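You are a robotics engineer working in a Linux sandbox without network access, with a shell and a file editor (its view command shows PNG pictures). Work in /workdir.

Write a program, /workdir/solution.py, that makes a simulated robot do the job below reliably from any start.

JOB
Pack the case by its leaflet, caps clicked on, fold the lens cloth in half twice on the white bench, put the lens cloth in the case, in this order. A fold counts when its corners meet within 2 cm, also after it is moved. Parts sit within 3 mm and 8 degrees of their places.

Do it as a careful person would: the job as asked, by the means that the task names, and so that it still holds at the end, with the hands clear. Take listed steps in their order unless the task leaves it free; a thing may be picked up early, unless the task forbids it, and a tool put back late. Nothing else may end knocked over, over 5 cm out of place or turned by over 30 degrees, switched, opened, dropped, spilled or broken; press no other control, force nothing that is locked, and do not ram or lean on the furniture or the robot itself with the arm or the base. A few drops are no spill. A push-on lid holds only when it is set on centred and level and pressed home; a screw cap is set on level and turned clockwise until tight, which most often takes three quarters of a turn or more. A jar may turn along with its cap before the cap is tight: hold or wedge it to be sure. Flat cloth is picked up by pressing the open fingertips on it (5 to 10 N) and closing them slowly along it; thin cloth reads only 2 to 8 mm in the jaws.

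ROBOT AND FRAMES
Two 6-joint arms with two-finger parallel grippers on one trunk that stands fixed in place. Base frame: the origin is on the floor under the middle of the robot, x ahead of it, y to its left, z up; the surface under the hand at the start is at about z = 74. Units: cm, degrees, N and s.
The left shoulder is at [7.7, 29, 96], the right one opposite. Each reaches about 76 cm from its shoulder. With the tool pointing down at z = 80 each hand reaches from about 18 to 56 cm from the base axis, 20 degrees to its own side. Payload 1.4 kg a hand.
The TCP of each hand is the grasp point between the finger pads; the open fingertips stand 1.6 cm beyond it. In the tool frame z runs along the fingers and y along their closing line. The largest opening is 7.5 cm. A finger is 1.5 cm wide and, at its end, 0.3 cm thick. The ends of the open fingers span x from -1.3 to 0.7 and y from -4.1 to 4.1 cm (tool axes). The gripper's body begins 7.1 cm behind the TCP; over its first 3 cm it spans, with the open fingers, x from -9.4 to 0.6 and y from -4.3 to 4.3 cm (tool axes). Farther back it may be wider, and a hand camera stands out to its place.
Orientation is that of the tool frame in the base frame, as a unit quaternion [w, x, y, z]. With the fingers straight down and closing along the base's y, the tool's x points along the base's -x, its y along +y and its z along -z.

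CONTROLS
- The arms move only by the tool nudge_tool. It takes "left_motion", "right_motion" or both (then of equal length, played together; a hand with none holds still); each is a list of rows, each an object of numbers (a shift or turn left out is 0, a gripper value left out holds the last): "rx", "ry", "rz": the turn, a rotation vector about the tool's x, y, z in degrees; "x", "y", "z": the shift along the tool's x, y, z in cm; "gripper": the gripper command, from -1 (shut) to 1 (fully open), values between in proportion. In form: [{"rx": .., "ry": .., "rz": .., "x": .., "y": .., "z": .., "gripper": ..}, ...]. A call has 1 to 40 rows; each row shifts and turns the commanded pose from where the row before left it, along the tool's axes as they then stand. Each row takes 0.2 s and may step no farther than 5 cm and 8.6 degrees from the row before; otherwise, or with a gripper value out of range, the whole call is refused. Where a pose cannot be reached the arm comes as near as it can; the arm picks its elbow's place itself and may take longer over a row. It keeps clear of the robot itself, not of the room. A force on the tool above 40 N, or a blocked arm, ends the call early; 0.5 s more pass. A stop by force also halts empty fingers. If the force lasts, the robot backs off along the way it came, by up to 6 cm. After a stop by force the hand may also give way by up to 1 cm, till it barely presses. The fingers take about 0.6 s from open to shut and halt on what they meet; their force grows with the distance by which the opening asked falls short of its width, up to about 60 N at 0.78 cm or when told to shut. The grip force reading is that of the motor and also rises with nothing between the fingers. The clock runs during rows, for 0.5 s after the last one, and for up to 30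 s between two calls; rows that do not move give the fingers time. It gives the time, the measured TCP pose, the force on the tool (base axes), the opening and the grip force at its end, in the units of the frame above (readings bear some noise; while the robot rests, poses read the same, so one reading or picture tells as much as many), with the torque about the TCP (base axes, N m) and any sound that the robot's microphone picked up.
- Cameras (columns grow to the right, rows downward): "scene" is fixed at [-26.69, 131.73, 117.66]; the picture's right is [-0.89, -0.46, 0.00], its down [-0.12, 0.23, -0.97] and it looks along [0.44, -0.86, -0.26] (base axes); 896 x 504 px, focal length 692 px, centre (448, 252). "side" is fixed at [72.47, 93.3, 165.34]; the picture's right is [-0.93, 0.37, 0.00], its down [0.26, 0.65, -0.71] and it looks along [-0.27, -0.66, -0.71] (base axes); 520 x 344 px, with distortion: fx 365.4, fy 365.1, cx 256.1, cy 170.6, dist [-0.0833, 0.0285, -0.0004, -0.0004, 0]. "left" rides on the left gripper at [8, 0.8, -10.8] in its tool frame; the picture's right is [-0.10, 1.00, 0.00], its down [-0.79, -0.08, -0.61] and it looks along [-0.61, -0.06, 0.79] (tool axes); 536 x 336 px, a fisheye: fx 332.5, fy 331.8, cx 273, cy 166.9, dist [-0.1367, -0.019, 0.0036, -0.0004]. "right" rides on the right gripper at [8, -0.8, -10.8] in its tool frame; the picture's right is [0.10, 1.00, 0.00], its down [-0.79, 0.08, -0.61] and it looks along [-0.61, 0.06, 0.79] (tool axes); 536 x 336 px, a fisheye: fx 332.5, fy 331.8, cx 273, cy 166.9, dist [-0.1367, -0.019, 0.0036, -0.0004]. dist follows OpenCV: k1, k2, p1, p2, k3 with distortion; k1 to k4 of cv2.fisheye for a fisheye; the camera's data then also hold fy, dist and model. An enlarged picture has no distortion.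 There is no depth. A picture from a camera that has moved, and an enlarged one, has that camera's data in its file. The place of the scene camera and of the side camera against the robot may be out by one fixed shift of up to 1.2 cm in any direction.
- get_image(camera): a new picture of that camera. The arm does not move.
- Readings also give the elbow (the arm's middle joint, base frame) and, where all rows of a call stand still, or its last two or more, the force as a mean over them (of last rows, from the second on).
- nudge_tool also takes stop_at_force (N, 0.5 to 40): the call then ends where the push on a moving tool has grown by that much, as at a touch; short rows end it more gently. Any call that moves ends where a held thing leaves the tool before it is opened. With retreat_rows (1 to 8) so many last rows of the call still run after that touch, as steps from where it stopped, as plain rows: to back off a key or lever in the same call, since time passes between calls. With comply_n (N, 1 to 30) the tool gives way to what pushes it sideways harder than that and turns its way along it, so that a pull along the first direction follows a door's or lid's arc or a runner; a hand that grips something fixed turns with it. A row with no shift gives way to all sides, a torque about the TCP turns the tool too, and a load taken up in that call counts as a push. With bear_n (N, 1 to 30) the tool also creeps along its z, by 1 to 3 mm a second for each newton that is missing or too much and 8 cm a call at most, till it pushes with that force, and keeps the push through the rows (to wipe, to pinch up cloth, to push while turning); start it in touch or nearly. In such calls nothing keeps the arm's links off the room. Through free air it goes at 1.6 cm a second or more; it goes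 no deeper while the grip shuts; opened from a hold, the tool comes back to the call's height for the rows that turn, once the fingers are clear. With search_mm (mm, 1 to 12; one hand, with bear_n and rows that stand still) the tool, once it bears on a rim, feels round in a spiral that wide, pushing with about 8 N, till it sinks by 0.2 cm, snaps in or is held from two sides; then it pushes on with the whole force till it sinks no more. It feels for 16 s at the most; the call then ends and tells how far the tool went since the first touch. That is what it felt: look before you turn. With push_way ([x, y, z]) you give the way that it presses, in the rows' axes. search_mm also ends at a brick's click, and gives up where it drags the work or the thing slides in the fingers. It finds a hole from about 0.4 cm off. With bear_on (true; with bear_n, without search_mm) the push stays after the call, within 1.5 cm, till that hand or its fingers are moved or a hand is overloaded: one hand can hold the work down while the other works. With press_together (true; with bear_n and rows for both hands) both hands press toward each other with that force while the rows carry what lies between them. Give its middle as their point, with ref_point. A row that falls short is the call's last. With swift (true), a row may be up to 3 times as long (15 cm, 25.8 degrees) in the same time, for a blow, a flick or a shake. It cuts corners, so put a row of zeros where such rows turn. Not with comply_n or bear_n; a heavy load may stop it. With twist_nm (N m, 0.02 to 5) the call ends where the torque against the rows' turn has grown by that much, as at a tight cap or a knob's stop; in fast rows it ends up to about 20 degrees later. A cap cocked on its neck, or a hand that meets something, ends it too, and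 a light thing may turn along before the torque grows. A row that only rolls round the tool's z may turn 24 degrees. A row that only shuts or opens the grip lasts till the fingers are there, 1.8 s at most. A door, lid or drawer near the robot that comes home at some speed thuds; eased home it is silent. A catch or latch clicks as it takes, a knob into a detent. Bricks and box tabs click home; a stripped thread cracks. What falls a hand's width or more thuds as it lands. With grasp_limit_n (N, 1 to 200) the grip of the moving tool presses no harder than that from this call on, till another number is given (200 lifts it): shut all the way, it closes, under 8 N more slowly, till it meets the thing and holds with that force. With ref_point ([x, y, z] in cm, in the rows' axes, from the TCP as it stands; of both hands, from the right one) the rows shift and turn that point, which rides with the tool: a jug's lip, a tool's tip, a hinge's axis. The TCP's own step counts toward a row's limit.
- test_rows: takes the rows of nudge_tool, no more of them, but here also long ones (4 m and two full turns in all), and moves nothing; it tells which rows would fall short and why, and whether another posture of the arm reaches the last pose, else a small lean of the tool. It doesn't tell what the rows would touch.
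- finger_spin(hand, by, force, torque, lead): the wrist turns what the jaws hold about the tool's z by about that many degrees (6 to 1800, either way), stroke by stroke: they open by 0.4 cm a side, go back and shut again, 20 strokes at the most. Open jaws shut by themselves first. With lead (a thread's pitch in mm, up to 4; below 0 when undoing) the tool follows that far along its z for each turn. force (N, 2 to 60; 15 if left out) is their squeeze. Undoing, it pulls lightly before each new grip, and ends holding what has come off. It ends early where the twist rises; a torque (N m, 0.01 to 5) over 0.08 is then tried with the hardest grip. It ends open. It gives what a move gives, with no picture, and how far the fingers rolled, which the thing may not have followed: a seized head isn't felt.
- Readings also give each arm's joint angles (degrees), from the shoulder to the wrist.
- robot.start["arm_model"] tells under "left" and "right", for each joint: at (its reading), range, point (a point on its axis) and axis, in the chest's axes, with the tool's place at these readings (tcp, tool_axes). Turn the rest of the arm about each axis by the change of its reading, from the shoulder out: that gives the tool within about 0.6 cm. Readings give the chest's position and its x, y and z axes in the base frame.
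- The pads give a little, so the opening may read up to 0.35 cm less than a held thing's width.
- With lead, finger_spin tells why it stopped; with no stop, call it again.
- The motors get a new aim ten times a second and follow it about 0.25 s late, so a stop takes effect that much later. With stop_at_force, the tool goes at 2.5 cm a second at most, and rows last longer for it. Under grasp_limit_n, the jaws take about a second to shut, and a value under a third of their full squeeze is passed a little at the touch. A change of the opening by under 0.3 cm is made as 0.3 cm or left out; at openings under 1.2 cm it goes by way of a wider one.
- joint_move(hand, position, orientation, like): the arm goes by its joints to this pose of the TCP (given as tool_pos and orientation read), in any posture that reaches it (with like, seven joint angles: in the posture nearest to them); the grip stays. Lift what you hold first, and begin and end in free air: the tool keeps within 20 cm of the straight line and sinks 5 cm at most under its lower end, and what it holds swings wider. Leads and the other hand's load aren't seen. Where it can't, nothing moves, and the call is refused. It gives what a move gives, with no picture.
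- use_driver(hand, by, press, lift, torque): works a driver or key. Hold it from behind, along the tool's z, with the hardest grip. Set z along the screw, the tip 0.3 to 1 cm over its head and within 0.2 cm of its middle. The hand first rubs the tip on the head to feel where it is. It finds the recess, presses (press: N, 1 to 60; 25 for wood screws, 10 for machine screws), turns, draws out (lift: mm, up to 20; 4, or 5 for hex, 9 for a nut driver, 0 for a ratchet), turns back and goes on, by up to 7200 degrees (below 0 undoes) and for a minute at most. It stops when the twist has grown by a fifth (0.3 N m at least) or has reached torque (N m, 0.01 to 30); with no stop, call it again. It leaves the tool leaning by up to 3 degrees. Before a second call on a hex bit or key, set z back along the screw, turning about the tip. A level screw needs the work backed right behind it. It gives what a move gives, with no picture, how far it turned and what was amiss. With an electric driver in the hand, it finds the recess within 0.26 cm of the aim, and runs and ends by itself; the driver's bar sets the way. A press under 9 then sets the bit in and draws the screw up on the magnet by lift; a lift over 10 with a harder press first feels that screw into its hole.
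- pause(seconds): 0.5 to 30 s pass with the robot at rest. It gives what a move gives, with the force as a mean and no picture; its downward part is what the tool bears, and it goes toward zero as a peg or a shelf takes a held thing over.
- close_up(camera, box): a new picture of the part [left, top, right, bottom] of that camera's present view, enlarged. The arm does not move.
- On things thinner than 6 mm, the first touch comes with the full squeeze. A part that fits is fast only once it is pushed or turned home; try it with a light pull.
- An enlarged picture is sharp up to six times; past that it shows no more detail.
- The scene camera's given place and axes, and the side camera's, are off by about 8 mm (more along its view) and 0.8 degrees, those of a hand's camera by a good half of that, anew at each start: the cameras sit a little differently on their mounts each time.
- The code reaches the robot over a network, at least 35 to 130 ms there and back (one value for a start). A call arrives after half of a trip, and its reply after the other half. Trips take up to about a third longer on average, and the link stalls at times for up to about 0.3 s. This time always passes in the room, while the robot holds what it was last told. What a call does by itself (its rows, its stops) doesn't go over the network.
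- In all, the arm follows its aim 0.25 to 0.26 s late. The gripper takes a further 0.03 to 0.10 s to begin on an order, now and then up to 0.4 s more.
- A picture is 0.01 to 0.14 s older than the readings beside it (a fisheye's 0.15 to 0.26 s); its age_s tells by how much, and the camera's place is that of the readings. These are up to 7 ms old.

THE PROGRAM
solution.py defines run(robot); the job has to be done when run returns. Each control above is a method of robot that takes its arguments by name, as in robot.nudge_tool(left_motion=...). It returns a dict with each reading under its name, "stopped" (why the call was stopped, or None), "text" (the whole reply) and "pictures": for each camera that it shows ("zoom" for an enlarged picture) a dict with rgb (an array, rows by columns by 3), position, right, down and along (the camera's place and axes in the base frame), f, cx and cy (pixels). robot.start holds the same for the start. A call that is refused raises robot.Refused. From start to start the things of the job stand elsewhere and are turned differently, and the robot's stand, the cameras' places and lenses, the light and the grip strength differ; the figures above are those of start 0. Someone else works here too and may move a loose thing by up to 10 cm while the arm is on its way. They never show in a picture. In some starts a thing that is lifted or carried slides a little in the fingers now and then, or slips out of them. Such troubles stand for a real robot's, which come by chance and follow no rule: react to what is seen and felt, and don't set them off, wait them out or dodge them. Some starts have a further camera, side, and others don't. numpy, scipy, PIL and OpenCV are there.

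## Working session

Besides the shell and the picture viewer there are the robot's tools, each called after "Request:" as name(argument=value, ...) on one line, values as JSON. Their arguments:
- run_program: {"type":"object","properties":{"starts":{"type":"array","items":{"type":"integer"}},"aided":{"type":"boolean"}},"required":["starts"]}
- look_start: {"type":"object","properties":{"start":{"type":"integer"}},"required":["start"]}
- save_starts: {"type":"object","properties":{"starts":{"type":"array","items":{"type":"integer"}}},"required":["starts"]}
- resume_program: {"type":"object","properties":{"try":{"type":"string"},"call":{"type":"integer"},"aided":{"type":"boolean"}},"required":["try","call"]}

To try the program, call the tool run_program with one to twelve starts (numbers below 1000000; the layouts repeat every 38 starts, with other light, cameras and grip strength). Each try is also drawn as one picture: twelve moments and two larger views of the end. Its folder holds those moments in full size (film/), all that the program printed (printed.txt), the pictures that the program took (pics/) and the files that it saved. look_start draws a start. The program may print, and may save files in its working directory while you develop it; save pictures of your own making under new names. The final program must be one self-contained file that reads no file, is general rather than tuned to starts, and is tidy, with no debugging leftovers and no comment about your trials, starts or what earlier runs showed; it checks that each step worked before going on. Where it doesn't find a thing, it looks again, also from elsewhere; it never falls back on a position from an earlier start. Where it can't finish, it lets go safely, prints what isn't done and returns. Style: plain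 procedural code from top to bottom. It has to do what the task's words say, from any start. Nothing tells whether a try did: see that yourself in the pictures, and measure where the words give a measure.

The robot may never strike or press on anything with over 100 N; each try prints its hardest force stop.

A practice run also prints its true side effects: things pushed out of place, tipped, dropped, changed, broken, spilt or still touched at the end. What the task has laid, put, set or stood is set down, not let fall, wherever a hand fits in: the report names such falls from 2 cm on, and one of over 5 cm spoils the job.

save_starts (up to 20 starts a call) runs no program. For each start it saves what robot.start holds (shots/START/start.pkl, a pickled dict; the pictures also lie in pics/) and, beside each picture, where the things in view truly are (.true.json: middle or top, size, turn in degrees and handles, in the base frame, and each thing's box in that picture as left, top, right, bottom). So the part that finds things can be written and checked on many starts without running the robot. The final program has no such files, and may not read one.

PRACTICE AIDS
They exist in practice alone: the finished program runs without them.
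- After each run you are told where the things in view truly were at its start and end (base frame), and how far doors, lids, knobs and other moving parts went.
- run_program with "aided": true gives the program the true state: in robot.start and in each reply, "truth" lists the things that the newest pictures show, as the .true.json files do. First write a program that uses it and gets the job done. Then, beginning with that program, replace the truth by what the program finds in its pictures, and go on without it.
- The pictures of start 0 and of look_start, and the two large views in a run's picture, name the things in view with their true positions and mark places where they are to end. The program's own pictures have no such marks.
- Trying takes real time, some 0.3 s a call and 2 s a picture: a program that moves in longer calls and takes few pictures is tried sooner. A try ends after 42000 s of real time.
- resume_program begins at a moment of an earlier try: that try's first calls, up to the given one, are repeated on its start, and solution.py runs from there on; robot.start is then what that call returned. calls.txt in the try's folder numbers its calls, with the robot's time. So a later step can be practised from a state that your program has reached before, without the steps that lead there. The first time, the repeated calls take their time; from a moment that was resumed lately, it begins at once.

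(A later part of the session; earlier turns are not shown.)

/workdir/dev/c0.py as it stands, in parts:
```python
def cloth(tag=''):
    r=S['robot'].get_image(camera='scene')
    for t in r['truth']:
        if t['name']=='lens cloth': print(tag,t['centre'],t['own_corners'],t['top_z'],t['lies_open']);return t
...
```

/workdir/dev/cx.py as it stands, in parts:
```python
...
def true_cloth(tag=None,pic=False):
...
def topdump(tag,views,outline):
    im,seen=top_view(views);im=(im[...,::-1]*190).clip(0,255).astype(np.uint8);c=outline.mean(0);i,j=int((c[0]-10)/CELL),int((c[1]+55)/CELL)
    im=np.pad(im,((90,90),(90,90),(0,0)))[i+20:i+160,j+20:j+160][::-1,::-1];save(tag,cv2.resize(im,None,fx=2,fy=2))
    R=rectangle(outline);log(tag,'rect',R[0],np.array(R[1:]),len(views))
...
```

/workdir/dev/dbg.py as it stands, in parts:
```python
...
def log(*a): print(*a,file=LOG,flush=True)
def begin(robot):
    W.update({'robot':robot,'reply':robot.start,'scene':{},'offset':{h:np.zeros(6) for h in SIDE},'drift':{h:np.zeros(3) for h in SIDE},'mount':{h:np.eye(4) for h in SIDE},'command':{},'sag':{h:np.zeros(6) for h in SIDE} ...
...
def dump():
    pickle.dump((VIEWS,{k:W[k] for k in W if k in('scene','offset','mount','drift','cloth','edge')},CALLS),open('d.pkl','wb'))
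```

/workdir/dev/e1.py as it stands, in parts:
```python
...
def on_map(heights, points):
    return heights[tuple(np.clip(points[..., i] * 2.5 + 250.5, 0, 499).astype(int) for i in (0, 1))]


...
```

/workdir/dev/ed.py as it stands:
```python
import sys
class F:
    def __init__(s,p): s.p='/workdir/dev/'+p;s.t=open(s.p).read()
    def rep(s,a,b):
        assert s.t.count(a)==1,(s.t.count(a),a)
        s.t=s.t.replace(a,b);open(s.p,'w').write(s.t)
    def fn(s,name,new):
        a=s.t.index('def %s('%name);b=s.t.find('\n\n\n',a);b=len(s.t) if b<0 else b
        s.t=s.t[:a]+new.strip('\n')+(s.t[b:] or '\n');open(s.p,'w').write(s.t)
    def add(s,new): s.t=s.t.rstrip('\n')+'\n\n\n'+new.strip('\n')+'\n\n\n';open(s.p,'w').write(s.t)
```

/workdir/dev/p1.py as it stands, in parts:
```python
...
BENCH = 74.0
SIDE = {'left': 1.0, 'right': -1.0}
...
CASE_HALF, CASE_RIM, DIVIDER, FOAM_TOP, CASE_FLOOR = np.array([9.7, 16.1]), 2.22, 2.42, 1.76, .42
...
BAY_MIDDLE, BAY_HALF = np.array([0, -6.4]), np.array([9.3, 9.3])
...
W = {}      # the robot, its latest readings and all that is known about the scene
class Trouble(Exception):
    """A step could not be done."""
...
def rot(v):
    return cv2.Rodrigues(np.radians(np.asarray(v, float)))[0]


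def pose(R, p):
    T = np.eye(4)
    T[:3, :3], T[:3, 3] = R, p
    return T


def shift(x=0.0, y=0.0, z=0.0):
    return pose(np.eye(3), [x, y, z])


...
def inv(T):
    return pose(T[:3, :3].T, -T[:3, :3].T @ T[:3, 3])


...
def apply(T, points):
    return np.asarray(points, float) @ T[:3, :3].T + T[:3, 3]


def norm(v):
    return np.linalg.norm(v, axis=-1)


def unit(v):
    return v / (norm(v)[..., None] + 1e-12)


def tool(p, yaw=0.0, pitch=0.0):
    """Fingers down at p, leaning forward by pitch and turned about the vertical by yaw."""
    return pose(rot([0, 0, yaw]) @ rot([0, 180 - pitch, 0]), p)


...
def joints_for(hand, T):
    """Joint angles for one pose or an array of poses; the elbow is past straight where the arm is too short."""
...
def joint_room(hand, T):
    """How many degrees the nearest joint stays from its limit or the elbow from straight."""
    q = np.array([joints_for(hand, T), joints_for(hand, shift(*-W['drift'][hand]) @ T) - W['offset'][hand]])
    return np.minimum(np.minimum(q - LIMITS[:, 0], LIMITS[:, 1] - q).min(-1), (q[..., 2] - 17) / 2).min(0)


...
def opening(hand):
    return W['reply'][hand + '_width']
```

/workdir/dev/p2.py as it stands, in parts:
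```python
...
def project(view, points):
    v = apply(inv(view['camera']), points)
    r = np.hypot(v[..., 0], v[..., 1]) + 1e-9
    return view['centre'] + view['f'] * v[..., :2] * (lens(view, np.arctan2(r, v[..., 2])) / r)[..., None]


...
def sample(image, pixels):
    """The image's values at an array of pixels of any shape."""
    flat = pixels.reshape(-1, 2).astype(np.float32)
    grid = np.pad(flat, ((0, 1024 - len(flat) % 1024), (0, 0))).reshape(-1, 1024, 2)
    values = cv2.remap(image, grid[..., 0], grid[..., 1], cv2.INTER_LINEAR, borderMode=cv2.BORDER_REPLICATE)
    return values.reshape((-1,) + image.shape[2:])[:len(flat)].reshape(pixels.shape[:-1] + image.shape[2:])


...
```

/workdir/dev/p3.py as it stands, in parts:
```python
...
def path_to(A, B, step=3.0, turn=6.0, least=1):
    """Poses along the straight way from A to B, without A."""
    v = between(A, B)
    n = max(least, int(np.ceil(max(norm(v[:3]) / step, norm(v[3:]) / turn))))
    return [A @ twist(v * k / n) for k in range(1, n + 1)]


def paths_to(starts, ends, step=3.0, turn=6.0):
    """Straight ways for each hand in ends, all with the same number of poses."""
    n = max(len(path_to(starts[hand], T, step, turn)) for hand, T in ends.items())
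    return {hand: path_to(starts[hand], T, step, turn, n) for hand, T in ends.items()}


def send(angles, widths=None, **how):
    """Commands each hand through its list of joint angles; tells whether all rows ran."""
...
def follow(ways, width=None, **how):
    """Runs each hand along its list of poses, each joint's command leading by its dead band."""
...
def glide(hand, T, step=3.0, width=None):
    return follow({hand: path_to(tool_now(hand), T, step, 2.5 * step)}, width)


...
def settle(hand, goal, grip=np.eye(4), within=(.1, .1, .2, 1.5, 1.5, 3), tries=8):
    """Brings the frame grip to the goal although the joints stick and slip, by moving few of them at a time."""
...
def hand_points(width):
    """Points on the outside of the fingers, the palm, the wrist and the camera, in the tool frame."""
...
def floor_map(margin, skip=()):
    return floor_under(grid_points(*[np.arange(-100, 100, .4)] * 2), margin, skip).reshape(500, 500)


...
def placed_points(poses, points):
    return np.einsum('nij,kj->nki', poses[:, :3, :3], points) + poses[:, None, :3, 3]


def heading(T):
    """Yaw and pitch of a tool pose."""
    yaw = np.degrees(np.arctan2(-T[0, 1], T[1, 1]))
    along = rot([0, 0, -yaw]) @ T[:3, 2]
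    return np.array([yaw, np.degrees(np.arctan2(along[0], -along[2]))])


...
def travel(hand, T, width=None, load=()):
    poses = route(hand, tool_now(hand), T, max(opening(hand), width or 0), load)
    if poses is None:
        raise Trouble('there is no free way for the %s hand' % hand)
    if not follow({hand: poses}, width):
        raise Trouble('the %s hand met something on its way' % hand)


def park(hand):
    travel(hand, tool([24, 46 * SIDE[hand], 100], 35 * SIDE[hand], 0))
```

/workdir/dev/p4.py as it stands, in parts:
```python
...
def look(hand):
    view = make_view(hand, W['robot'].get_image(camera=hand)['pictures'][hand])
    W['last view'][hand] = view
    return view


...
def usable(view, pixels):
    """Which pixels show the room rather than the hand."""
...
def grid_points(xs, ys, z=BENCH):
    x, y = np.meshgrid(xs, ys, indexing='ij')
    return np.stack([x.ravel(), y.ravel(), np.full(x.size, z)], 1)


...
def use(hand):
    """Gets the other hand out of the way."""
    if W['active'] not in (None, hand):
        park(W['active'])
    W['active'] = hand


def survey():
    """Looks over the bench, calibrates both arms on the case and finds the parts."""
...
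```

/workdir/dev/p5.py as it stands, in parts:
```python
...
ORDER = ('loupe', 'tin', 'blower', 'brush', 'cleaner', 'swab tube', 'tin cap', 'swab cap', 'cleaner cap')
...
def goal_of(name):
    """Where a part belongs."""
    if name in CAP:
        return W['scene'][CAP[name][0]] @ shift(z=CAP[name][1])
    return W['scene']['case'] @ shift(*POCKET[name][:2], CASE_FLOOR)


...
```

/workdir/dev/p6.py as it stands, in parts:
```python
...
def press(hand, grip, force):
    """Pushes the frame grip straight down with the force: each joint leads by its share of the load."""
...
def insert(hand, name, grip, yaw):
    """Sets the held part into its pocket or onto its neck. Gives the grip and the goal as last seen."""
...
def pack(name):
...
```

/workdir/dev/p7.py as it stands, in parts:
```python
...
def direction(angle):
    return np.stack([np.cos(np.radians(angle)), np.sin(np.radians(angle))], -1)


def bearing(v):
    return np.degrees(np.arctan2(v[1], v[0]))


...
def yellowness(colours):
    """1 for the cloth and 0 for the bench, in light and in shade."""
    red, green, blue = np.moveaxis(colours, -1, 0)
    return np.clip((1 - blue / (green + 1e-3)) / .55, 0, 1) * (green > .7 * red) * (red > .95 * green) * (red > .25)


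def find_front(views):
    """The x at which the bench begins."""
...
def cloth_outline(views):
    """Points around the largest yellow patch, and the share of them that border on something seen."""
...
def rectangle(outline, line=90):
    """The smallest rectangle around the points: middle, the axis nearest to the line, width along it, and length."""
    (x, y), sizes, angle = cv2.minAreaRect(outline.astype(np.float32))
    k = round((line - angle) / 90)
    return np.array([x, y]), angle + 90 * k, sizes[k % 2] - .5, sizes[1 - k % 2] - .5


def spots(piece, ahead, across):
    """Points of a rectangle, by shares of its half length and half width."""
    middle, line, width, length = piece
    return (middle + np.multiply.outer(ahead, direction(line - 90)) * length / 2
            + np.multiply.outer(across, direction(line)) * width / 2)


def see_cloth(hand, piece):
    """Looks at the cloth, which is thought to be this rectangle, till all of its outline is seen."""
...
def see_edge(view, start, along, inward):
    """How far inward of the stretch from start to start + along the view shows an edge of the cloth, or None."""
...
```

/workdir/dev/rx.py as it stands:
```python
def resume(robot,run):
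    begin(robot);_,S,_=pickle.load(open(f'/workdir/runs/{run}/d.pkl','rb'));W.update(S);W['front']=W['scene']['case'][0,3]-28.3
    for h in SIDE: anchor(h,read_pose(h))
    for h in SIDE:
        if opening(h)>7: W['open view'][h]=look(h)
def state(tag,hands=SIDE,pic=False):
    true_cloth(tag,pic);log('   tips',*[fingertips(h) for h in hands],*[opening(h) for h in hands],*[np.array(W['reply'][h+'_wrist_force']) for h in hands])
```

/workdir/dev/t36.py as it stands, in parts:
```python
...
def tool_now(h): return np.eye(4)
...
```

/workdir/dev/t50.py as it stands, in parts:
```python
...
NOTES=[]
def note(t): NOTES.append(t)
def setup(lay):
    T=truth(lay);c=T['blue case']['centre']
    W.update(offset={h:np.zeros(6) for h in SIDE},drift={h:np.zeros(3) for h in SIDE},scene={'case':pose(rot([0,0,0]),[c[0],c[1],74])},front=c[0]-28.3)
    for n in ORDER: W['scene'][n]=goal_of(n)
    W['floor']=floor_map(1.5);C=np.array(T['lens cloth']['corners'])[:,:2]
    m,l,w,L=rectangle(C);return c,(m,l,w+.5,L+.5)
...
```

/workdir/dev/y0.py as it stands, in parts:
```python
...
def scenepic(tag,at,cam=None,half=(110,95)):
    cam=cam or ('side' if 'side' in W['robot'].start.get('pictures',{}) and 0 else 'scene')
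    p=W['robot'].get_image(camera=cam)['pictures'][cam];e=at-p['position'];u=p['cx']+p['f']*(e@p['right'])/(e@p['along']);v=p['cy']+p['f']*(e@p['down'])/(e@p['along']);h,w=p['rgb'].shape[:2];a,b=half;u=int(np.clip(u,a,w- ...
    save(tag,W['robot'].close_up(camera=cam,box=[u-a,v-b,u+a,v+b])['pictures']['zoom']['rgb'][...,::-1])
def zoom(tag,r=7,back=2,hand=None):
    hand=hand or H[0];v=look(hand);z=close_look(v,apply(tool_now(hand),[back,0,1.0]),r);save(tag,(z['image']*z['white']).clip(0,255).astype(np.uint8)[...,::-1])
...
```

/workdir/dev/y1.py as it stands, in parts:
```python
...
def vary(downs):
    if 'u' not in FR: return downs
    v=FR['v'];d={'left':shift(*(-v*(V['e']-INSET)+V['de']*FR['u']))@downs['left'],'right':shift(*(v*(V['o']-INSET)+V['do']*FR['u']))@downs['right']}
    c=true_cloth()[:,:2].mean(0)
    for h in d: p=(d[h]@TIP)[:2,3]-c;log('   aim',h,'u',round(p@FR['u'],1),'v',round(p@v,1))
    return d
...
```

```bash
cd /workdir/dev; cp p8.py p8_v3.py; cat > p8.py <<'EOF'
# ---------------------------------------------------------------- handling the cloth

TIP = shift(.7, 0, 1.6)     # the corner of the fingertips that meets the bench
INSET = 1.2                 # how far from the cloth's side the fingertips pinch
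LEANS = np.array([(turn, pitch, roll) for turn in range(-36, 37, 12) for pitch in range(-15, 46, 10)
                  for roll in range(-45, 61, 15)], float)
UPRIGHT = LEANS[(LEANS[:, 2] == 0) & (LEANS[:, 1] > 0)]
NO_WAY = 50                 # the cost of what cannot be done
# Ways of the fingertips: distance to the side on which the cloth comes to lie, and height.
HOVER = np.array([(0, 0), (0, 7)])
LIFT = np.array([(0, 0), (0, 15.5)])
LAY = np.array([(18, 14.5), (14.2, 11.2), (9, 8.5), (4.5, 5.2), (0, 1.2)])


def leaning(points, yaw, leans):
    """Tool poses with the fingertips at the points, for each lean (turn, pitch and roll) from the yaw."""
    turn, pitch, roll = np.reshape(leans, (-1, 3)).T
    R = Rotation.from_euler('ZXY', np.c_[yaw + turn, roll, 180 - pitch], degrees=True).as_matrix()
    poses = np.tile(np.eye(4), np.shape(points)[:-1] + (len(R), 1, 1))
    poses[..., :3, :3], poses[..., :3, 3] = R, np.asarray(points)[..., None, :] - R @ TIP[:3, 3]
    return poses


def way_points(places, line, side, way):
    """The points of a way that ends at each of the places; side is 1 on the left of the line and -1 on its right."""
    xy = np.reshape(places, (-1, 1, 2)) + side * way[:, :1] * direction(line + 90)
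    return np.dstack([xy, np.broadcast_to(BENCH + way[:, 1], xy.shape[:2])])


def lean_costs(hand, points, yaw, leans, liked=(0, 15, 0), fence=(0, np.inf)):
    """What each lean costs at each point; much if out of reach, in the way of things, or beyond the fence.

    The fence keeps the hands apart. It is given by its bearing and its distance from the fingertips.
    """
    hull = hand_points(5)[::2] - TIP[:3, 3]
    cloud = hull[hull[:, 2] < -3] @ leaning(np.zeros(3), yaw, leans)[:, :3, :3].transpose(0, 2, 1)
    room = joint_room(hand, leaning(points, yaw, leans))
    free = (room > -8) & ((cloud[..., :2] @ direction(fence[0])).max(1) < fence[1])
    index = np.nonzero(free)
    cloud = points[index[:-1]][:, None] + cloud[index[-1]]
    free[index] = (on_map(W['floor'], cloud) < cloud[..., 2] - 1).all(1)
    return (3 * np.exp(-np.maximum(room, -8) / 3) + NO_WAY * (room < 0) + 9 * NO_WAY * ~free
            + (((leans - liked) / (25, 50, 45)) ** 2).sum(1))


def line_ends(middles, line, span):
    """Place, yaw and fence of each hand on a line: far apart both face along it, close together they face each other."""
    left, right = (middles + s * span / 2 * direction(line) for s in (1, -1))
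    if span > 20:
        return {'right': (right, line, (line, 7.5)), 'left': (left, line, (line + 180, span - 9))}
    return {'right': (right, line, (line, span / 2 - .6)), 'left': (left, line + 180, (line + 180, span / 2 - .6))}


def lean_pair(point, line, span, liked):
    """The cost and the poses of the best leans for both hands around a point, with each wrist clear of the other arm."""
    costs, poses, wrists = [], [], []
    for hand, (place, yaw, fence) in line_ends(point[:2], line, span).items():
        cost = lean_costs(hand, np.r_[place, point[2]][None], yaw, LEANS, liked[hand], fence)[0]
        good = cost.argsort()[:120]
        costs.append(cost[good])
        poses.append(leaning(np.r_[place, point[2]], yaw, LEANS[good]))
        wrists.append((poses[-1] @ [-4.4, 0, -16.6, 1])[:, :2])
    gaps = []
    for wrist, other, shoulder in ((wrists[0][:, None], wrists[1], (6, 30)), (wrists[1], wrists[0][:, None], (6, -30))):
        arm = other - shoulder
        share = np.clip(((wrist - shoulder) * arm).sum(-1) / (arm * arm).sum(-1), 0, 1)
        gaps.append(norm(wrist - shoulder - share[..., None] * arm))
    cost = costs[0][:, None] + costs[1] + np.exp(np.minimum(17.5 - np.minimum(*gaps), 6))
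    i, j = np.unravel_index(cost.argmin(), cost.shape)
    return cost[i, j], {'right': poses[0][i], 'left': poses[1][j]}


def both_cost(middles, line, span, way):
    """For each middle the cost of having both hands upright on the line, at the heights of the way."""
    return sum(lean_costs(hand, way_points(places, line, 1, way), yaw, UPRIGHT, fence=fence).mean(1).min(-1)
               for hand, (places, yaw, fence) in line_ends(middles, line, span).items())


def lay_cost(end, line, span, side):
    """The cost of drawing the hanging cloth down till the fingertips are around the end."""
    return np.mean([lean_pair(point, line, span, dict.fromkeys(SIDE, (0, 25, 0)))[0]
                    for point in way_points(end, line, side, LAY[[0, 2, -1]])[0]])


def free_places(line, width, length, step=2.0):
    """Middles at which such a rectangle lies on the bench, clear of all things."""
    middles = grid_points(np.arange(W['front'] + 6, 62, step), np.arange(-40, 40, step))[:, :2]
    ground = spots((middles[:, None], line, width, length), *grid_points(*[np.linspace(-1, 1, 15)] * 2).T[:2])
    return middles[((on_map(W['floor'], ground) == BENCH) & (ground[..., 0] > W['front'])).all(1)]


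def cheapest(options, what):
    """The rest of the option whose first entry, its cost, is the lowest."""
    best = min(options, key=lambda option: option[0], default=[np.inf])
    note(('cost', what, round(best[0], 1)))
    if best[0] > NO_WAY / 3:
        raise Trouble('there is no way to ' + what)
    return best[1:]


def fingertips(hand):
    return (tool_now(hand) @ TIP)[:3, 3]


def set_all_fingers(hands, widths):
    return send({hand: [joints_for(hand, W['command'][hand])] * len(widths) for hand in hands}, widths)


def bear_down(hand, force):
    for _ in range(3):
        height = fingertips(hand)[2]
        press(hand, TIP, force)
        if height - fingertips(hand)[2] < .6:
            break


def pinch(downs, width, force):
    """Presses each hand's open fingertips on the cloth at its pose and closes them along it; gives the thinnest hold."""
    for hand, down in downs.items():
        glide(hand, shift(z=.8) @ down, 1.5)
        settle(hand, shift(z=.8) @ down, within=(.2, .2, .4, .7, .7, 3))
        glide(hand, shift(z=-.2) @ down, .4)
        bear_down(hand, force)
        W['squeeze'][hand] = 200
    if not set_all_fingers(downs, np.r_[np.arange(width, 1.2, -.35), 0, 0]):
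        for hand in downs:
            press(hand, TIP, force)
        set_all_fingers(downs, [0, 0])
    for hand in downs:
        press(hand, TIP, 0)
    return min(map(opening, downs))


def unpinch(hands, width, force):
    """Opens the fingers, on the cloth with the force so that its ridge is spread flat, and lifts them off."""
    for hand in hands if force else ():
        bear_down(hand, force)
    set_all_fingers(hands, np.r_[np.arange(1.3, width, .4), width, width])
    follow({hand: path_to(tool_now(hand), shift(z=6) @ tool_now(hand), 1.5, least=6)[:6] for hand in hands})


def slide(piece, goal, goal_line):
    """Draws the flat cloth over the bench under both fingertips, till its middle lies at the goal."""
    middle, line, width, length = piece
    steps = np.linspace(0, 1, 3 + int(max(norm(goal - middle), abs(goal_line - line) / 3) / 1.5))
    frames = np.array([pose(rot([0, 0, line - 90 + k * (goal_line - line)]), [*(middle + k * (goal - middle)), BENCH])
                       for k in steps])
    options = []
    for x, y, _ in grid_points(np.array([-1, 0, 1]) * (length / 2 - 5), np.array([-1, 0, 1]) * (width / 2 - 5.5)):
        way = apply(frames[-1], [x, y, 0]) - apply(frames[0], [x, y, 0])
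        lead = unit(way) @ (apply(frames[0], [x, y, 0]) - frames[0][:3, 3])
        for hand in SIDE:
            for yaw in range(-180, 180, 30):
                for pitch in (5, 20, 35):
                    poses = frames @ tool([x, y, 0], yaw, pitch) @ inv(TIP)
                    room, cloud = joint_room(hand, poses).min(), placed_points(poses, hand_points(6)[::2])
                    if room > 2 and (on_map(W['floor'], cloud) < cloud[..., 2] + 1).all():
                        options.append((-norm(way) - lead + pitch / 10 + 20 / room, hand, poses))
    hand, poses = cheapest(options, 'slide the cloth into reach')
    use(hand)
    travel(hand, shift(z=2) @ poses[0], 6)
    settle(hand, shift(z=.6) @ poses[0], within=(.5, .5, .4, .6, .6, 5))
    follow({hand: [poses[0]] * 8 + list(poses)}, bear_n=3)
    lag = (poses[-1] @ TIP)[:2, 3] - fingertips(hand)[:2]       # the soft wrist stays behind by about as much each time
    follow({hand: path_to(tool_now(hand), shift(*lag) @ poses[-1], least=8)}, bear_n=3)
    glide(hand, shift(z=4) @ tool_now(hand), 1.5)


def bring_near(piece):
    """Slides the flat cloth to where both hands reach the ends of its midline; tells whether that was needed."""
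    middle, line, width, length = piece
    now, options = both_cost(middle, line, width - 2 * INSET, HOVER)[0], []
    for goal_line in range(70, 111, 10):
        middles = free_places(goal_line, width - 1, length - 1, 1.5)
        cost = both_cost(middles, goal_line, width - 2 * INSET, HOVER) + norm(middles - middle) / 40
        options += [(c + abs(goal_line - line) / 100, m, goal_line) for c, m in zip(cost, middles)]
    goal, goal_line = cheapest(options + [(now - .8, middle, line)], 'reach the cloth with both hands')
    if goal is not middle:
        slide(piece, goal, goal_line)
    return goal is not middle


# ---------------------------------------------------------------- folding

def aim(hand, place, yaw, lean, width, edges):
    """Looks down on a place on the cloth and gives the pose for a pinch there, set right by the cloth's edges.

    Each edge is given by its bearing and its distance from the place.
    """
    down = leaning(np.r_[place, BENCH], yaw, lean)[0]
    travel(hand, shift(z=7) @ down, width)
    view, rows, offsets = look(hand), list(.01 * np.eye(2)), [0, 0]
    for angle, distance in edges:
        out, along = direction(angle), direction(angle + 90)
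        offset = see_edge(view, place + distance * out - 3 * along, 6 * along, -out)
        note((hand, angle, offset))
        if offset is not None:
            rows.append(-out)
            offsets.append(offset)
    return shift(*np.linalg.lstsq(rows, offsets, rcond=None)[0]) @ down


def move_line(point, line, span, liked):
    """Brings the fingertips of both hands together onto a line around a point; tells whether they still hold the cloth."""
    left, right = fingertips('left'), fingertips('right')
    start, start_line, ways = (left + right) / 2, bearing(left - right), {hand: [tool_now(hand)] for hand in SIDE}
    for k in np.linspace(0, 1, 2 + int(max(norm(point - start) / 6, abs(line - start_line) / 15)))[1:]:
        cost, poses = lean_pair(start + k * (point - start), start_line + k * (line - start_line), span, liked)
        note(('pair', cost))
        for hand, way in paths_to({hand: way[-1] for hand, way in ways.items()}, poses, 1.5, 4).items():
            ways[hand] += way
    return follow({hand: way[1:] for hand, way in ways.items()}) and min(map(opening, SIDE)) > .06


def plan_strip(piece):
    """Where the fingertips end the first fold, and on what line, so that both hands reach the strip for the second."""
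    middle, line, width, length = piece
    options = []
    for goal_line in range(-20, 31, 10):
        middles = free_places(goal_line, width + 1, length / 2 + 3)
        again = both_cost(middles, goal_line + 90, length / 2 - 1.8, HOVER) + norm(middles - middle) / 100
        for i in again.argsort()[:12]:
            end = middles[i] - (length / 4 - 2.3) * direction(goal_line + 90)
            options.append((again[i] + lay_cost(end, goal_line, width - 2 * INSET, 1) + abs(goal_line) / 100, end, goal_line))
    return cheapest(options, 'lay down the folded cloth')


def plan_packet(piece):
    """Where the fingertips end the second fold, and on what line: near the robot, with the crease toward it."""
    middle, line, width, length = piece
    middles, options = free_places(90, width + 3, length / 2 + 10), []
    ends = middles - [length / 4 + 1.7, 0]
    cost = both_cost(ends, 90, width - 1.8, HOVER) + norm(ends - [W['front'], W['scene']['case'][1, 3]]) / 15
    for i in cost.argsort()[:15]:
        options.append((cost[i] + lay_cost(ends[i], 90, width - 1.8, -1), ends[i], 90))
    return cheapest(options, 'lay down the twice folded cloth')


def fold(piece, insets, goal, goal_line, side):
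    """Lifts the cloth by both ends of its midline, so that the halves hang together, and draws it down flat."""
    middle, line, width, length = piece
    leans, downs = {}, {}
    park('left')
    centre = middle + (insets['right'] - insets['left']) / 2 * direction(line)
    for hand, (place, yaw, fence) in line_ends(centre, line, width - sum(insets.values())).items():
        leans[hand] = UPRIGHT[lean_costs(hand, way_points(place, 0, 1, HOVER), yaw, UPRIGHT, fence=fence)[0].sum(0).argmin()]
        edges = (fence[0] + 180, insets[hand]), (line + 90, length / 2), (line - 90, length / 2)
        downs[hand] = aim(hand, place, yaw, leans[hand], 4.2, edges)
    downs = vary(downs)
    note(('fold', goal, goal_line, side, *leans.values()))
    if pinch(downs, 4.2, 8) < .08:
        raise Trouble('the hands did not get the cloth')
    note('pinched')
    left, right = fingertips('left'), fingertips('right')
    moves = [((left + right) / 2 + [0, 0, LIFT[1, 1]], bearing(left - right))]
    for point, line in moves + [(point, goal_line) for point in way_points(goal, goal_line, side, LAY)[0]]:
        if not move_line(point, line, norm(left - right) - .3, leans):
            raise Trouble('the cloth slipped from the fingers')
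        note('step%d' % (point[2] - BENCH))
    unpinch(SIDE, 3.5, 0)
    note('rel')
    park('right')
    W['active'] = 'left'
    return goal + side * (length / 4 - 2.3) * direction(goal_line + 90), goal_line + 90, length / 2, width


# ---------------------------------------------------------------- bringing the folded cloth into the case

NIP = 2.5       # how far from the closed corner the fingertips pinch
TRAIL = 10.0    # how far behind the fingertips lies the point about which the dragged cloth turns
LANE = -21.0    # the x, in the case's frame, along which it passes the case


def drag_way(place, course, reach):
    """Points of the fingertips and courses that draw the cloth along the front of the case and slantwise into the bay.

    The cloth's middle is reach behind the fingertips.
    """
    case = W['scene']['case']
    slant = direction(45)
    pivot = apply(inv(case), np.r_[place - TRAIL * direction(course), BENCH])[:2]
    stations = [(LANE, min(pivot[1] - 8, CASE_HALF[1] + 12)), BAY_MIDDLE + LANE * slant / slant[0],
                BAY_MIDDLE - (TRAIL - reach) * slant]
    stations = stations[2 if pivot[1] - pivot[0] < BAY_MIDDLE[1] + 4 else 1 if pivot[1] < CASE_HALF[1] + 14 else 0:]
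    pivots, courses = [pivot], [course - bearing(case[:, 0])]
    for station in stations:
        turn = (bearing(station - pivots[-1]) - courses[-1] + 180) % 360 - 180
        swing, run = 1 + int(abs(turn) / 9), 1 + int(norm(station - pivots[-1]) / 2)
        pivots += [pivots[-1]] * swing + list(np.linspace(pivots[-1], station, run + 1)[1:])
        courses += list(courses[-1] + turn * np.minimum(np.arange(1, swing + run + 1) / swing, 1))
    xy = np.array(pivots) + TRAIL * direction(np.array(courses))
    outside = (abs(xy) - CASE_HALF).max(1)
    heights = np.interp(outside, [4, 8], [CASE_RIM + 1.5, 1.6])
    return apply(case, np.c_[xy, heights]), np.array(courses) + bearing(case[:, 0])


def plan_drag(points, courses):
    """The hand, its pose for the pinch and its poses along as much of the way as is best done with one hold."""
    holds = []
    for hand in SIDE:
        for flip in (0, 180):
            along = np.array([lean_costs(hand, p[None], c + flip, LEANS, (0, 20, 0))[0] for p, c in zip(points, courses)])
            take = np.array([lean_costs(hand, way_points(p[:2], 0, 1, HOVER), c + flip, UPRIGHT, (0, 20, 0))[0].mean(0)
                             for p, c in zip(points, courses)]) + (UPRIGHT[:, 0] / 12) ** 2 + 9 * (points[:, 2:] > BENCH + 2)
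            holds.append((hand, flip, along, take))
    rest = np.zeros(len(points))
    for i in range(len(points) - 2, -1, -1):
        options = [(2 + take[i].min() + np.maximum.accumulate(along[i:].min(1))[1:] + rest[i + 1:], hand, flip, along, take)
                   for hand, flip, along, take in holds]
        cost, hand, flip, along, take = min(options, key=lambda option: option[0].min())
        rest[i] = cost.min()
    cheapest([(rest[0] - 4,)], 'bring the cloth to the case')
    poses = [leaning(p, c + flip, LEANS[k])[0] for p, c, k in zip(points[:cost.argmin() + 2], courses, along.argmin(1))]
    return hand, leaning(np.r_[points[0, :2], BENCH], courses[0] + flip, UPRIGHT[take[0].argmin()])[0], poses


def stow(piece, course):
    """Draws the folded cloth by its closed corner, which points along the course, into the bay."""
    for _ in range(4):
        middle, line, width, length = piece
        reach = np.hypot(width, length) / 2 - NIP
        place = middle + reach * direction(course)
        points, courses = drag_way(place, course, reach)
        hand, down, poses = plan_drag(points, courses)
        note(('drag', hand, place, course, heading(down), len(poses), len(points)))
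        use(hand)
        travel(hand, shift(z=7) @ down, 6)
        down = shift(*(see_corner(look(hand), place, course, NIP) - place)) @ down
        if pinch({hand: down}, 6, 5) < .1:
            raise Trouble('the hand did not get the cloth')
        note('nipped')
        way = sum((path_to(A, B, 1.5, 5) for A, B in zip([tool_now(hand)] + poses[1:], poses[1:])), [])
        for i in range(0, len(way), 12):
            if not follow({hand: way[i:i + 12]}) or opening(hand) < .08:
                raise Trouble('the cloth slipped from the fingers')
            note('dragged')
        glide(hand, shift(z=BENCH + 1.2 - fingertips(hand)[2]) @ tool_now(hand), .6)
        course = courses[len(poses) - 1]
        piece = fingertips(hand)[:2] - reach * direction(course), course + 45, width, length
        unpinch([hand], 4.5, 0)
        note('left')
        if len(poses) == len(points):
            return piece
        piece = rectangle(see_cloth(hand, piece)[0], course + 45)
        course = piece[1] - 45


EOF
python3 - <<'EOF'
from ed import F
F('p7.py').add('''
def see_corner(view, place, course, depth):
    """The middle of the cloth at the depth behind its corner, which is near the place and points along the course."""
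    ahead, aside = np.arange(-4, 7, .1), np.arange(-6, 6.01, .1)
    places = place + ahead[:, None, None] * direction(course) + aside[:, None] * direction(course + 90)
    pixels = project(view, np.dstack([places, np.full(places.shape[:2], BENCH + .7)]))
    yellow = (yellowness(sample(view['image'], pixels)) > .5) & usable(view, pixels)
    row = np.flatnonzero(yellow.sum(1) > 4).max(initial=0) - round(10 * depth)
    return places[row, yellow[row]].mean(0) if row >= 0 and yellow[row].any() else place
''')
EOF
cat > t52.py <<'EOF'
import time,sys
sys.path.insert(0,'/workdir/dev')
from t50 import *
seen=set()
for lay in (map(int,sys.argv[1:]) if len(sys.argv)>1 else range(38)):
    c,P=setup(lay)
    if tuple(c[:2]) in seen and len(sys.argv)<2: continue
    seen.add(tuple(c[:2]));NOTES.clear();t=time.time();out=[]
    try:
        end,l=plan_strip(P);Q=(end+4.7*direction(l+90),l+90,14.1,28.2);out+=[end,l]
        e2,l2=plan_packet(Q);out+=[e2];mid=e2+[4.7,0];course=-135;place=mid+7.4*direction(course)
        for k in range(3):
            pts,cs=drag_way(place,course,7.4);h,down,poses=plan_drag(pts,cs);n=len(poses);out+=[h,heading(down).round(),f'{n}/{len(pts)}']
            if n==len(pts): break
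            place,course=pts[n-1,:2],cs[n-1];out+=[place-c[:2],round(course)]
    except Trouble as e: out.append(e)
    print(lay,c[:2],*out,[float(n[2]) for n in NOTES if n[0]=='cost'],round(time.time()-t))
EOF
python3 t52.py
```

```text
0 [58.0, -14.5] [46.6  7.2] 10 [35. 12.] right [45. 25.] 24/64 [-20.2 -17.5] -95 right [-95.  15.] 42/42 [1.0, 2.0, 0.1, -1.9] 3
1 [58.0, -9.5] [46.6 13.2] 10 [35. 18.] right [45. 25.] 28/65 [-20.7 -23.7] -95 right [-95.  15.] 39/39 [1.6, 2.1, 0.1, -1.9] 3
2 [48.0, -14.5] [40.2 19.7] 30 [25. 12.] left [-135.   35.] 21/64 [-19.7 -11.5] -95 right [-95.  15.] 45/45 [1.8, 1.9, 0.3, -1.9] 3
3 [53.0, -14.5] [44.4  7.4] 20 [30. 12.] right [45. 15.] 24/64 [-20.2 -17.5] -95 right [-95.  15.] 42/42 [0.8, 1.9, 0.0, -2.0] 3
4 [53.0, -19.5] [45.6  3.1] 10 [30.  8.] right [45. 15.] 22/65 [-19.8 -11.9] -95 right [-95.  15.] 45/45 [0.8, 2.0, 0.0, -2.0] 3
6 [63.0, -14.5] [50.7  7.1] 0 [40. 12.] right [45. 25.] 25/64 [-20.4 -19.5] -95 right [-95.  15.] 41/41 [1.4, 2.1, 0.3, -1.8] 3
7 [58.0, -29.5] [46.6 -2.8] 10 [35. -2.] right [45. 25.] 17/65 [-19.   -2.2] -95 right [-95.  15.] 50/50 [0.6, 2.0, 0.1, -1.9] 3
9 [58.0, -19.5] [46.5  3.2] 10 [35.  8.] right [45. 25.] 23/65 [-19.9 -13.9] -95 right [-95.  15.] 44/44 [0.8, 2.0, 0.1, -1.9] 3
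10 [63.0, -9.5] [50.7 13.1] 0 [40. 18.] right [45. 25.] 32/65 [-21.3 -31.5] -95 right [-95.  15.] 35/35 [2.3, 2.3, 0.4, -1.6] 3
11 [53.0, -24.5] [44.4 -2.6] 20 [30.  2.] right [45. 15.] 19/64 [-19.4  -7.5] -95 right [-95.  15.] 47/47 [0.6, 1.9, 0.0, -2.0] 4
19 [48.0, -19.5] [40.1  9.8] 30 [25.  8.] left [-135.   35.] 19/65 [-19.3  -6.1] -95 right [-95.  15.] 48/48 [0.9, 2.0, 0.3, -1.9] 3
24 [53.0, -9.5] [44.7 15.1] 0 [30. 18.] right [45. 15.] 28/65 [-20.7 -23.7] -95 right [-95.  15.] 39/39 [2.4, 2.0, 0.0, -2.0] 3
26 [48.0, -29.5] [44.1  3.8] 30 [25. -2.] left [-135.   35.] 14/65 [-18.5   3.7] -95 right [-95.  15.] 53/53 [0.6, 2.0, 0.3, -1.9] 4
28 [48.0, -24.5] [42.2  5.7] 30 [25.  2.] left [-135.   35.] 16/64 [-18.9  -1.5] -95 right [-95.  15.] 50/50 [0.6, 1.9, 0.3, -1.9] 4
29 [48.0, -9.5] [40.2 25.8] 30 [25. 18.] left [-135.   35.] 25/65 [-20.2 -17.8] -95 right [-95.  15.] 42/42 [4.1, 2.0, 0.4, -2.0] 3
31 [63.0, -29.5] [51.6 -6.9] 10 [40. -2.] right [45. 25.] 18/65 [-19.2  -4.1] -95 right [-95.  15.] 49/49 [0.8, 2.1, 0.2, -1.8] 3
33 [58.0, -24.5] [46.6 -2.8] 10 [35.  2.] right [45. 25.] 19/64 [-19.4  -7.5] -95 right [-95.  15.] 47/47 [0.7, 2.0, 0.1, -1.9] 4
```

```bash
cd /workdir/dev; cat > y2.py <<'EOF'
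FR={};H=['right'];V={};MOCK=os.getcwd().startswith('/tmp/mock')
def uv(tag,pic=False):
    r=true_cloth()
    if r is None: log(tag,'no truth');return
    c=r[:,:2]-r[:,:2].mean(0);d=norm(r[:,None]-r[None]);u=FR['u'];v=FR['v']
    if FR.get('follow'): u=unit(fingertips(W['active'])[:2]-r[:,:2].mean(0));v=np.array([-u[1],u[0]]);tag+=' %4d'%bearing(u)
    if pic: scenepic(tag,r.mean(0)+[0,0,5 if r[:,2].mean()>76 else 2],half=(90,80))
    log(f'{tag:12s} u',(c@u).round(1),'v',(c@v).round(1),'z',(r[:,2]-74).round(1),'max',d.max().round(1) if d.max()<15 else (d[0,3].round(1),d[1,2].round(1)),'w',opening('left'),opening('right'),len(CALLS));return r
def note(tag):
    if type(tag)==tuple:
        if tag[0] in('fold','drag','cost') or tag[0]=='pair' and tag[1]>6: log(*tag)
    elif 'u' in FR:
        if tag in('pinched','step15','rel','nipped','dragged','left'): uv(tag)
        if tag=='pinched' and FR.get('second'): zoom('E',7,0,'left')
        if tag=='nipped': zoom('O',8,0,W['active'])
def vary(downs): return downs
def packet(P,tag,hand='left'):
    o,views=see_cloth(hand,P);Q=rectangle(o,P[1]);topdump(tag,views,o)
    return P if MOCK else Q
EOF
cat > x22.py <<'EOF'
def run(robot):
    begin(robot)
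    try:
        views=survey();o,whole=cloth_outline(views);W['front']=find_front(views)
        for name in ORDER:
            if MOCK: W['scene'][name]=goal_of(name)
            else: pack(name)
        dump();log('PACKED call',len(CALLS))
        W['floor']=floor_map(1.5);P=rectangle(o)
        for attempt in range(4):
            o,views=see_cloth('left',P);P=rectangle(o)
            if attempt==3 or not bring_near(P): break
        true_cloth('flat');end,line=plan_strip(P);FR.update(u=direction(line+180),v=direction(line+90))
        Q=packet(fold(P,dict(left=1.2,right=1.2),end,line,1),'strip');dump();log('STRIP call',len(CALLS),Q)
        FR.update(u=direction(0),v=direction(90),second=1)
        Q=packet(fold(Q,dict(left=.6,right=1.2),*plan_packet(Q),-1),'packet');dump();log('PACKET call',len(CALLS),Q)
        FR['follow']=1
        Q=stow(Q,Q[1]+45);packet(Q,'bay','right');true_cloth('end');park('right')
    except Exception: log(traceback.format_exc());print('FAILED',traceback.format_exc()[-100:])
    dump()
EOF
./mk.sh p1.py p2.py p3.py p4.py p5.py p6.py p7.py p8.py dbg.py cx.py rx.py y0.py y2.py x22.py; timeout 550 python3 mock.py 23; grep -v -e '   fit' -e settle /tmp/mock/log.txt | cut -c1-170 | tail -40
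```

```text
MOCK 23 done 132 calls 381 s sim 59 s real
cost lay down the twice folded cloth 2.2
fold [31.4 12. ] 90 -1 [-12.  35.   0.] [ 0. 35.  0.]
pinched      u [ -9.9 -17.3   9.9  17.4] v [ 17.6  -9.6 -17.5   9.6] z [0.1 0.1 0.1 0.1] max (np.float64(28.4), np.float64(28.4)) w 0.2 0.2 87
step15       u [ -9.9 -17.3   9.9  17.4] v [ 17.6  -9.6 -17.5   9.6] z [0.1 0.1 0.1 0.1] max (np.float64(28.4), np.float64(28.4)) w 0.2 0.2 90
rel          u [ -9.9 -17.3   9.9  17.4] v [ 17.6  -9.6 -17.5   9.6] z [0.1 0.1 0.1 0.1] max (np.float64(28.4), np.float64(28.4)) w 3.5 3.5 97
packet rect [49.35 23.02] [74.74 17.83 27.7 ] 4
PACKET call 106 (array([36., 12.]), 180, 13.802448272705078, 13.919017791748047)
cost bring the cloth to the case 0.1
drag right [30.84  6.84] 225 [45. 25.] 23 64
nipped -132  u [ -6.2  18.8   6.2 -18.8] v [-19.2  -6.3  19.1   6.3] z [0.1 0.1 0.1 0.1] max (np.float64(28.4), np.float64(28.4)) w 7.5 0.2 114
dragged -117 u [-11.   16.5  11.  -16.5] v [-16.9 -11.   16.9  11. ] z [0.1 0.1 0.1 0.1] max (np.float64(28.4), np.float64(28.4)) w 7.5 0.2 117
dragged -109 u [-13.2  14.8  13.2 -14.8] v [-15.3 -13.1  15.2  13.1] z [0.1 0.1 0.1 0.1] max (np.float64(28.4), np.float64(28.4)) w 7.5 0.2 118
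dragged -105 u [-14.3  13.8  14.3 -13.8] v [-14.2 -14.2  14.2  14.2] z [0.1 0.1 0.1 0.1] max (np.float64(28.4), np.float64(28.4)) w 7.5 0.2 119
dragged -103 u [-14.8  13.2  14.8 -13.3] v [-13.7 -14.7  13.6  14.7] z [0.1 0.1 0.1 0.1] max (np.float64(28.4), np.float64(28.4)) w 7.5 0.2 120
left -103    u [-14.8  13.3  14.8 -13.3] v [-13.7 -14.7  13.6  14.7] z [0.1 0.1 0.1 0.1] max (np.float64(28.4), np.float64(28.4)) w 7.5 4.5 123
cost bring the cloth to the case 0.0
drag right [ 32.95 -12.42] 225.0 [45. 15.] 15 52
nipped -114  u [-11.9  15.8  11.9 -15.8] v [-16.3 -11.9  16.2  11.9] z [0.1 0.1 0.1 0.1] max (np.float64(28.4), np.float64(28.4)) w 7.5 4.7 134
dragged -104 u [-14.4  13.6  14.5 -13.7] v [-14.1 -14.3  14.   14.4] z [0.1 0.1 0.1 0.1] max (np.float64(28.4), np.float64(28.4)) w 7.5 4.7 137
dragged -102 u [-14.9  13.1  14.9 -13.1] v [-13.5 -14.8  13.5  14.9] z [0.1 0.1 0.1 0.1] max (np.float64(28.4), np.float64(28.4)) w 7.5 4.7 138
dragged -102 u [-15.1  13.   15.1 -13. ] v [-13.4 -14.9  13.3  15. ] z [0.1 0.1 0.1 0.1] max (np.float64(28.4), np.float64(28.4)) w 7.5 4.7 139
left -102    u [-15.1  13.   15.1 -13. ] v [-13.4 -14.9  13.4  15. ] z [0.1 0.1 0.1 0.1] max (np.float64(28.4), np.float64(28.4)) w 7.5 4.7 142
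cost bring the cloth to the case 0.0
drag right [ 34.77 -31.48] 225.0 [45. 15.] 8 43
nipped -105  u [-14.2  13.9  14.2 -13.9] v [-14.3 -14.1  14.3  14.1] z [0.1 0.1 0.1 0.1] max (np.float64(28.4), np.float64(28.4)) w 7.5 4.7 151
dragged -100 u [-15.4  12.6  15.4 -12.6] v [-13.  -15.2  13.   15.3] z [0.1 0.1 0.1 0.1] max (np.float64(28.4), np.float64(28.4)) w 7.5 4.7 154
dragged -100 u [-15.3  12.7  15.4 -12.7] v [-13.1 -15.2  13.   15.2] z [0.1 0.1 0.1 0.1] max (np.float64(28.4), np.float64(28.4)) w 7.5 4.7 155
left -101    u [-15.3  12.7  15.3 -12.7] v [-13.1 -15.2  13.   15.2] z [0.1 0.1 0.1 0.1] max (np.float64(28.4), np.float64(28.4)) w 7.5 4.7 158
cost bring the cloth to the case -2.0
drag right [ 38.24 -38.18] 263.1572265625 [-96.84  15.  ] 36 36
nipped -101  u [-15.2  12.8  15.3 -12.8] v [-13.2 -15.1  13.1  15.1] z [0.1 0.1 0.1 0.1] max (np.float64(28.4), np.float64(28.4)) w 7.5 4.7 173
dragged -101 u [-15.3  12.7  15.3 -12.7] v [-13.1 -15.2  13.1  15.2] z [0.1 0.1 0.1 0.1] max (np.float64(28.4), np.float64(28.4)) w 7.5 4.7 176
dragged  -96 u [-16.2  11.6  16.2 -11.6] v [-12.  -16.   11.9  16.1] z [0.1 0.1 0.1 0.1] max (np.float64(28.4), np.float64(28.4)) w 7.5 4.7 177
dragged  -93 u [-17.   10.5  17.  -10.5] v [-10.9 -16.8  10.8  16.8] z [0.1 0.1 0.1 0.1] max (np.float64(28.4), np.float64(28.4)) w 7.5 4.7 178
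dragged  -95 u [-16.6  11.   16.6 -11. ] v [-11.4 -16.4  11.4  16.5] z [0.1 0.1 0.1 0.1] max (np.float64(28.4), np.float64(28.4)) w 7.5 4.7 179
dragged  -89 u [-17.6   9.4  17.6  -9.4] v [ -9.8 -17.4   9.8  17.4] z [0.1 0.1 0.1 0.1] max (np.float64(28.4), np.float64(28.4)) w 7.5 4.7 180
dragged  -81 u [-18.8   6.8  18.8  -6.8] v [ -7.2 -18.6   7.1  18.6] z [0.1 0.1 0.1 0.1] max (np.float64(28.4), np.float64(28.4)) w 7.5 4.7 181
left  -81    u [-18.8   6.9  18.8  -6.9] v [ -7.2 -18.5   7.2  18.6] z [0.1 0.1 0.1 0.1] max (np.float64(28.4), np.float64(28.4)) w 7.5 4.7 184
bay rect [ 59.38 -21.62] [90.    4.75  4.75] 1
end [[40.8, 45.5, 74.1], [33.4, 18.4, 74.1], [60.6, 10.4, 74.1], [68.1, 37.5, 74.1]] open 1.0 top 74.2 gaps [28.4 28.1 28.4 28.1]
```

```bash
cd /workdir/dev; sed -i 's/(d\[0,3\].round(1),d\[1,2\].round(1))/np.array([d[0,3],d[1,2]]).round(1)/' y2.py; ./mk.sh p1.py p2.py p3.py p4.py p5.py p6.py p7.py p8.py dbg.py cx.py rx.py y0.py y2.py x22.py
```

```text
(no output)
```

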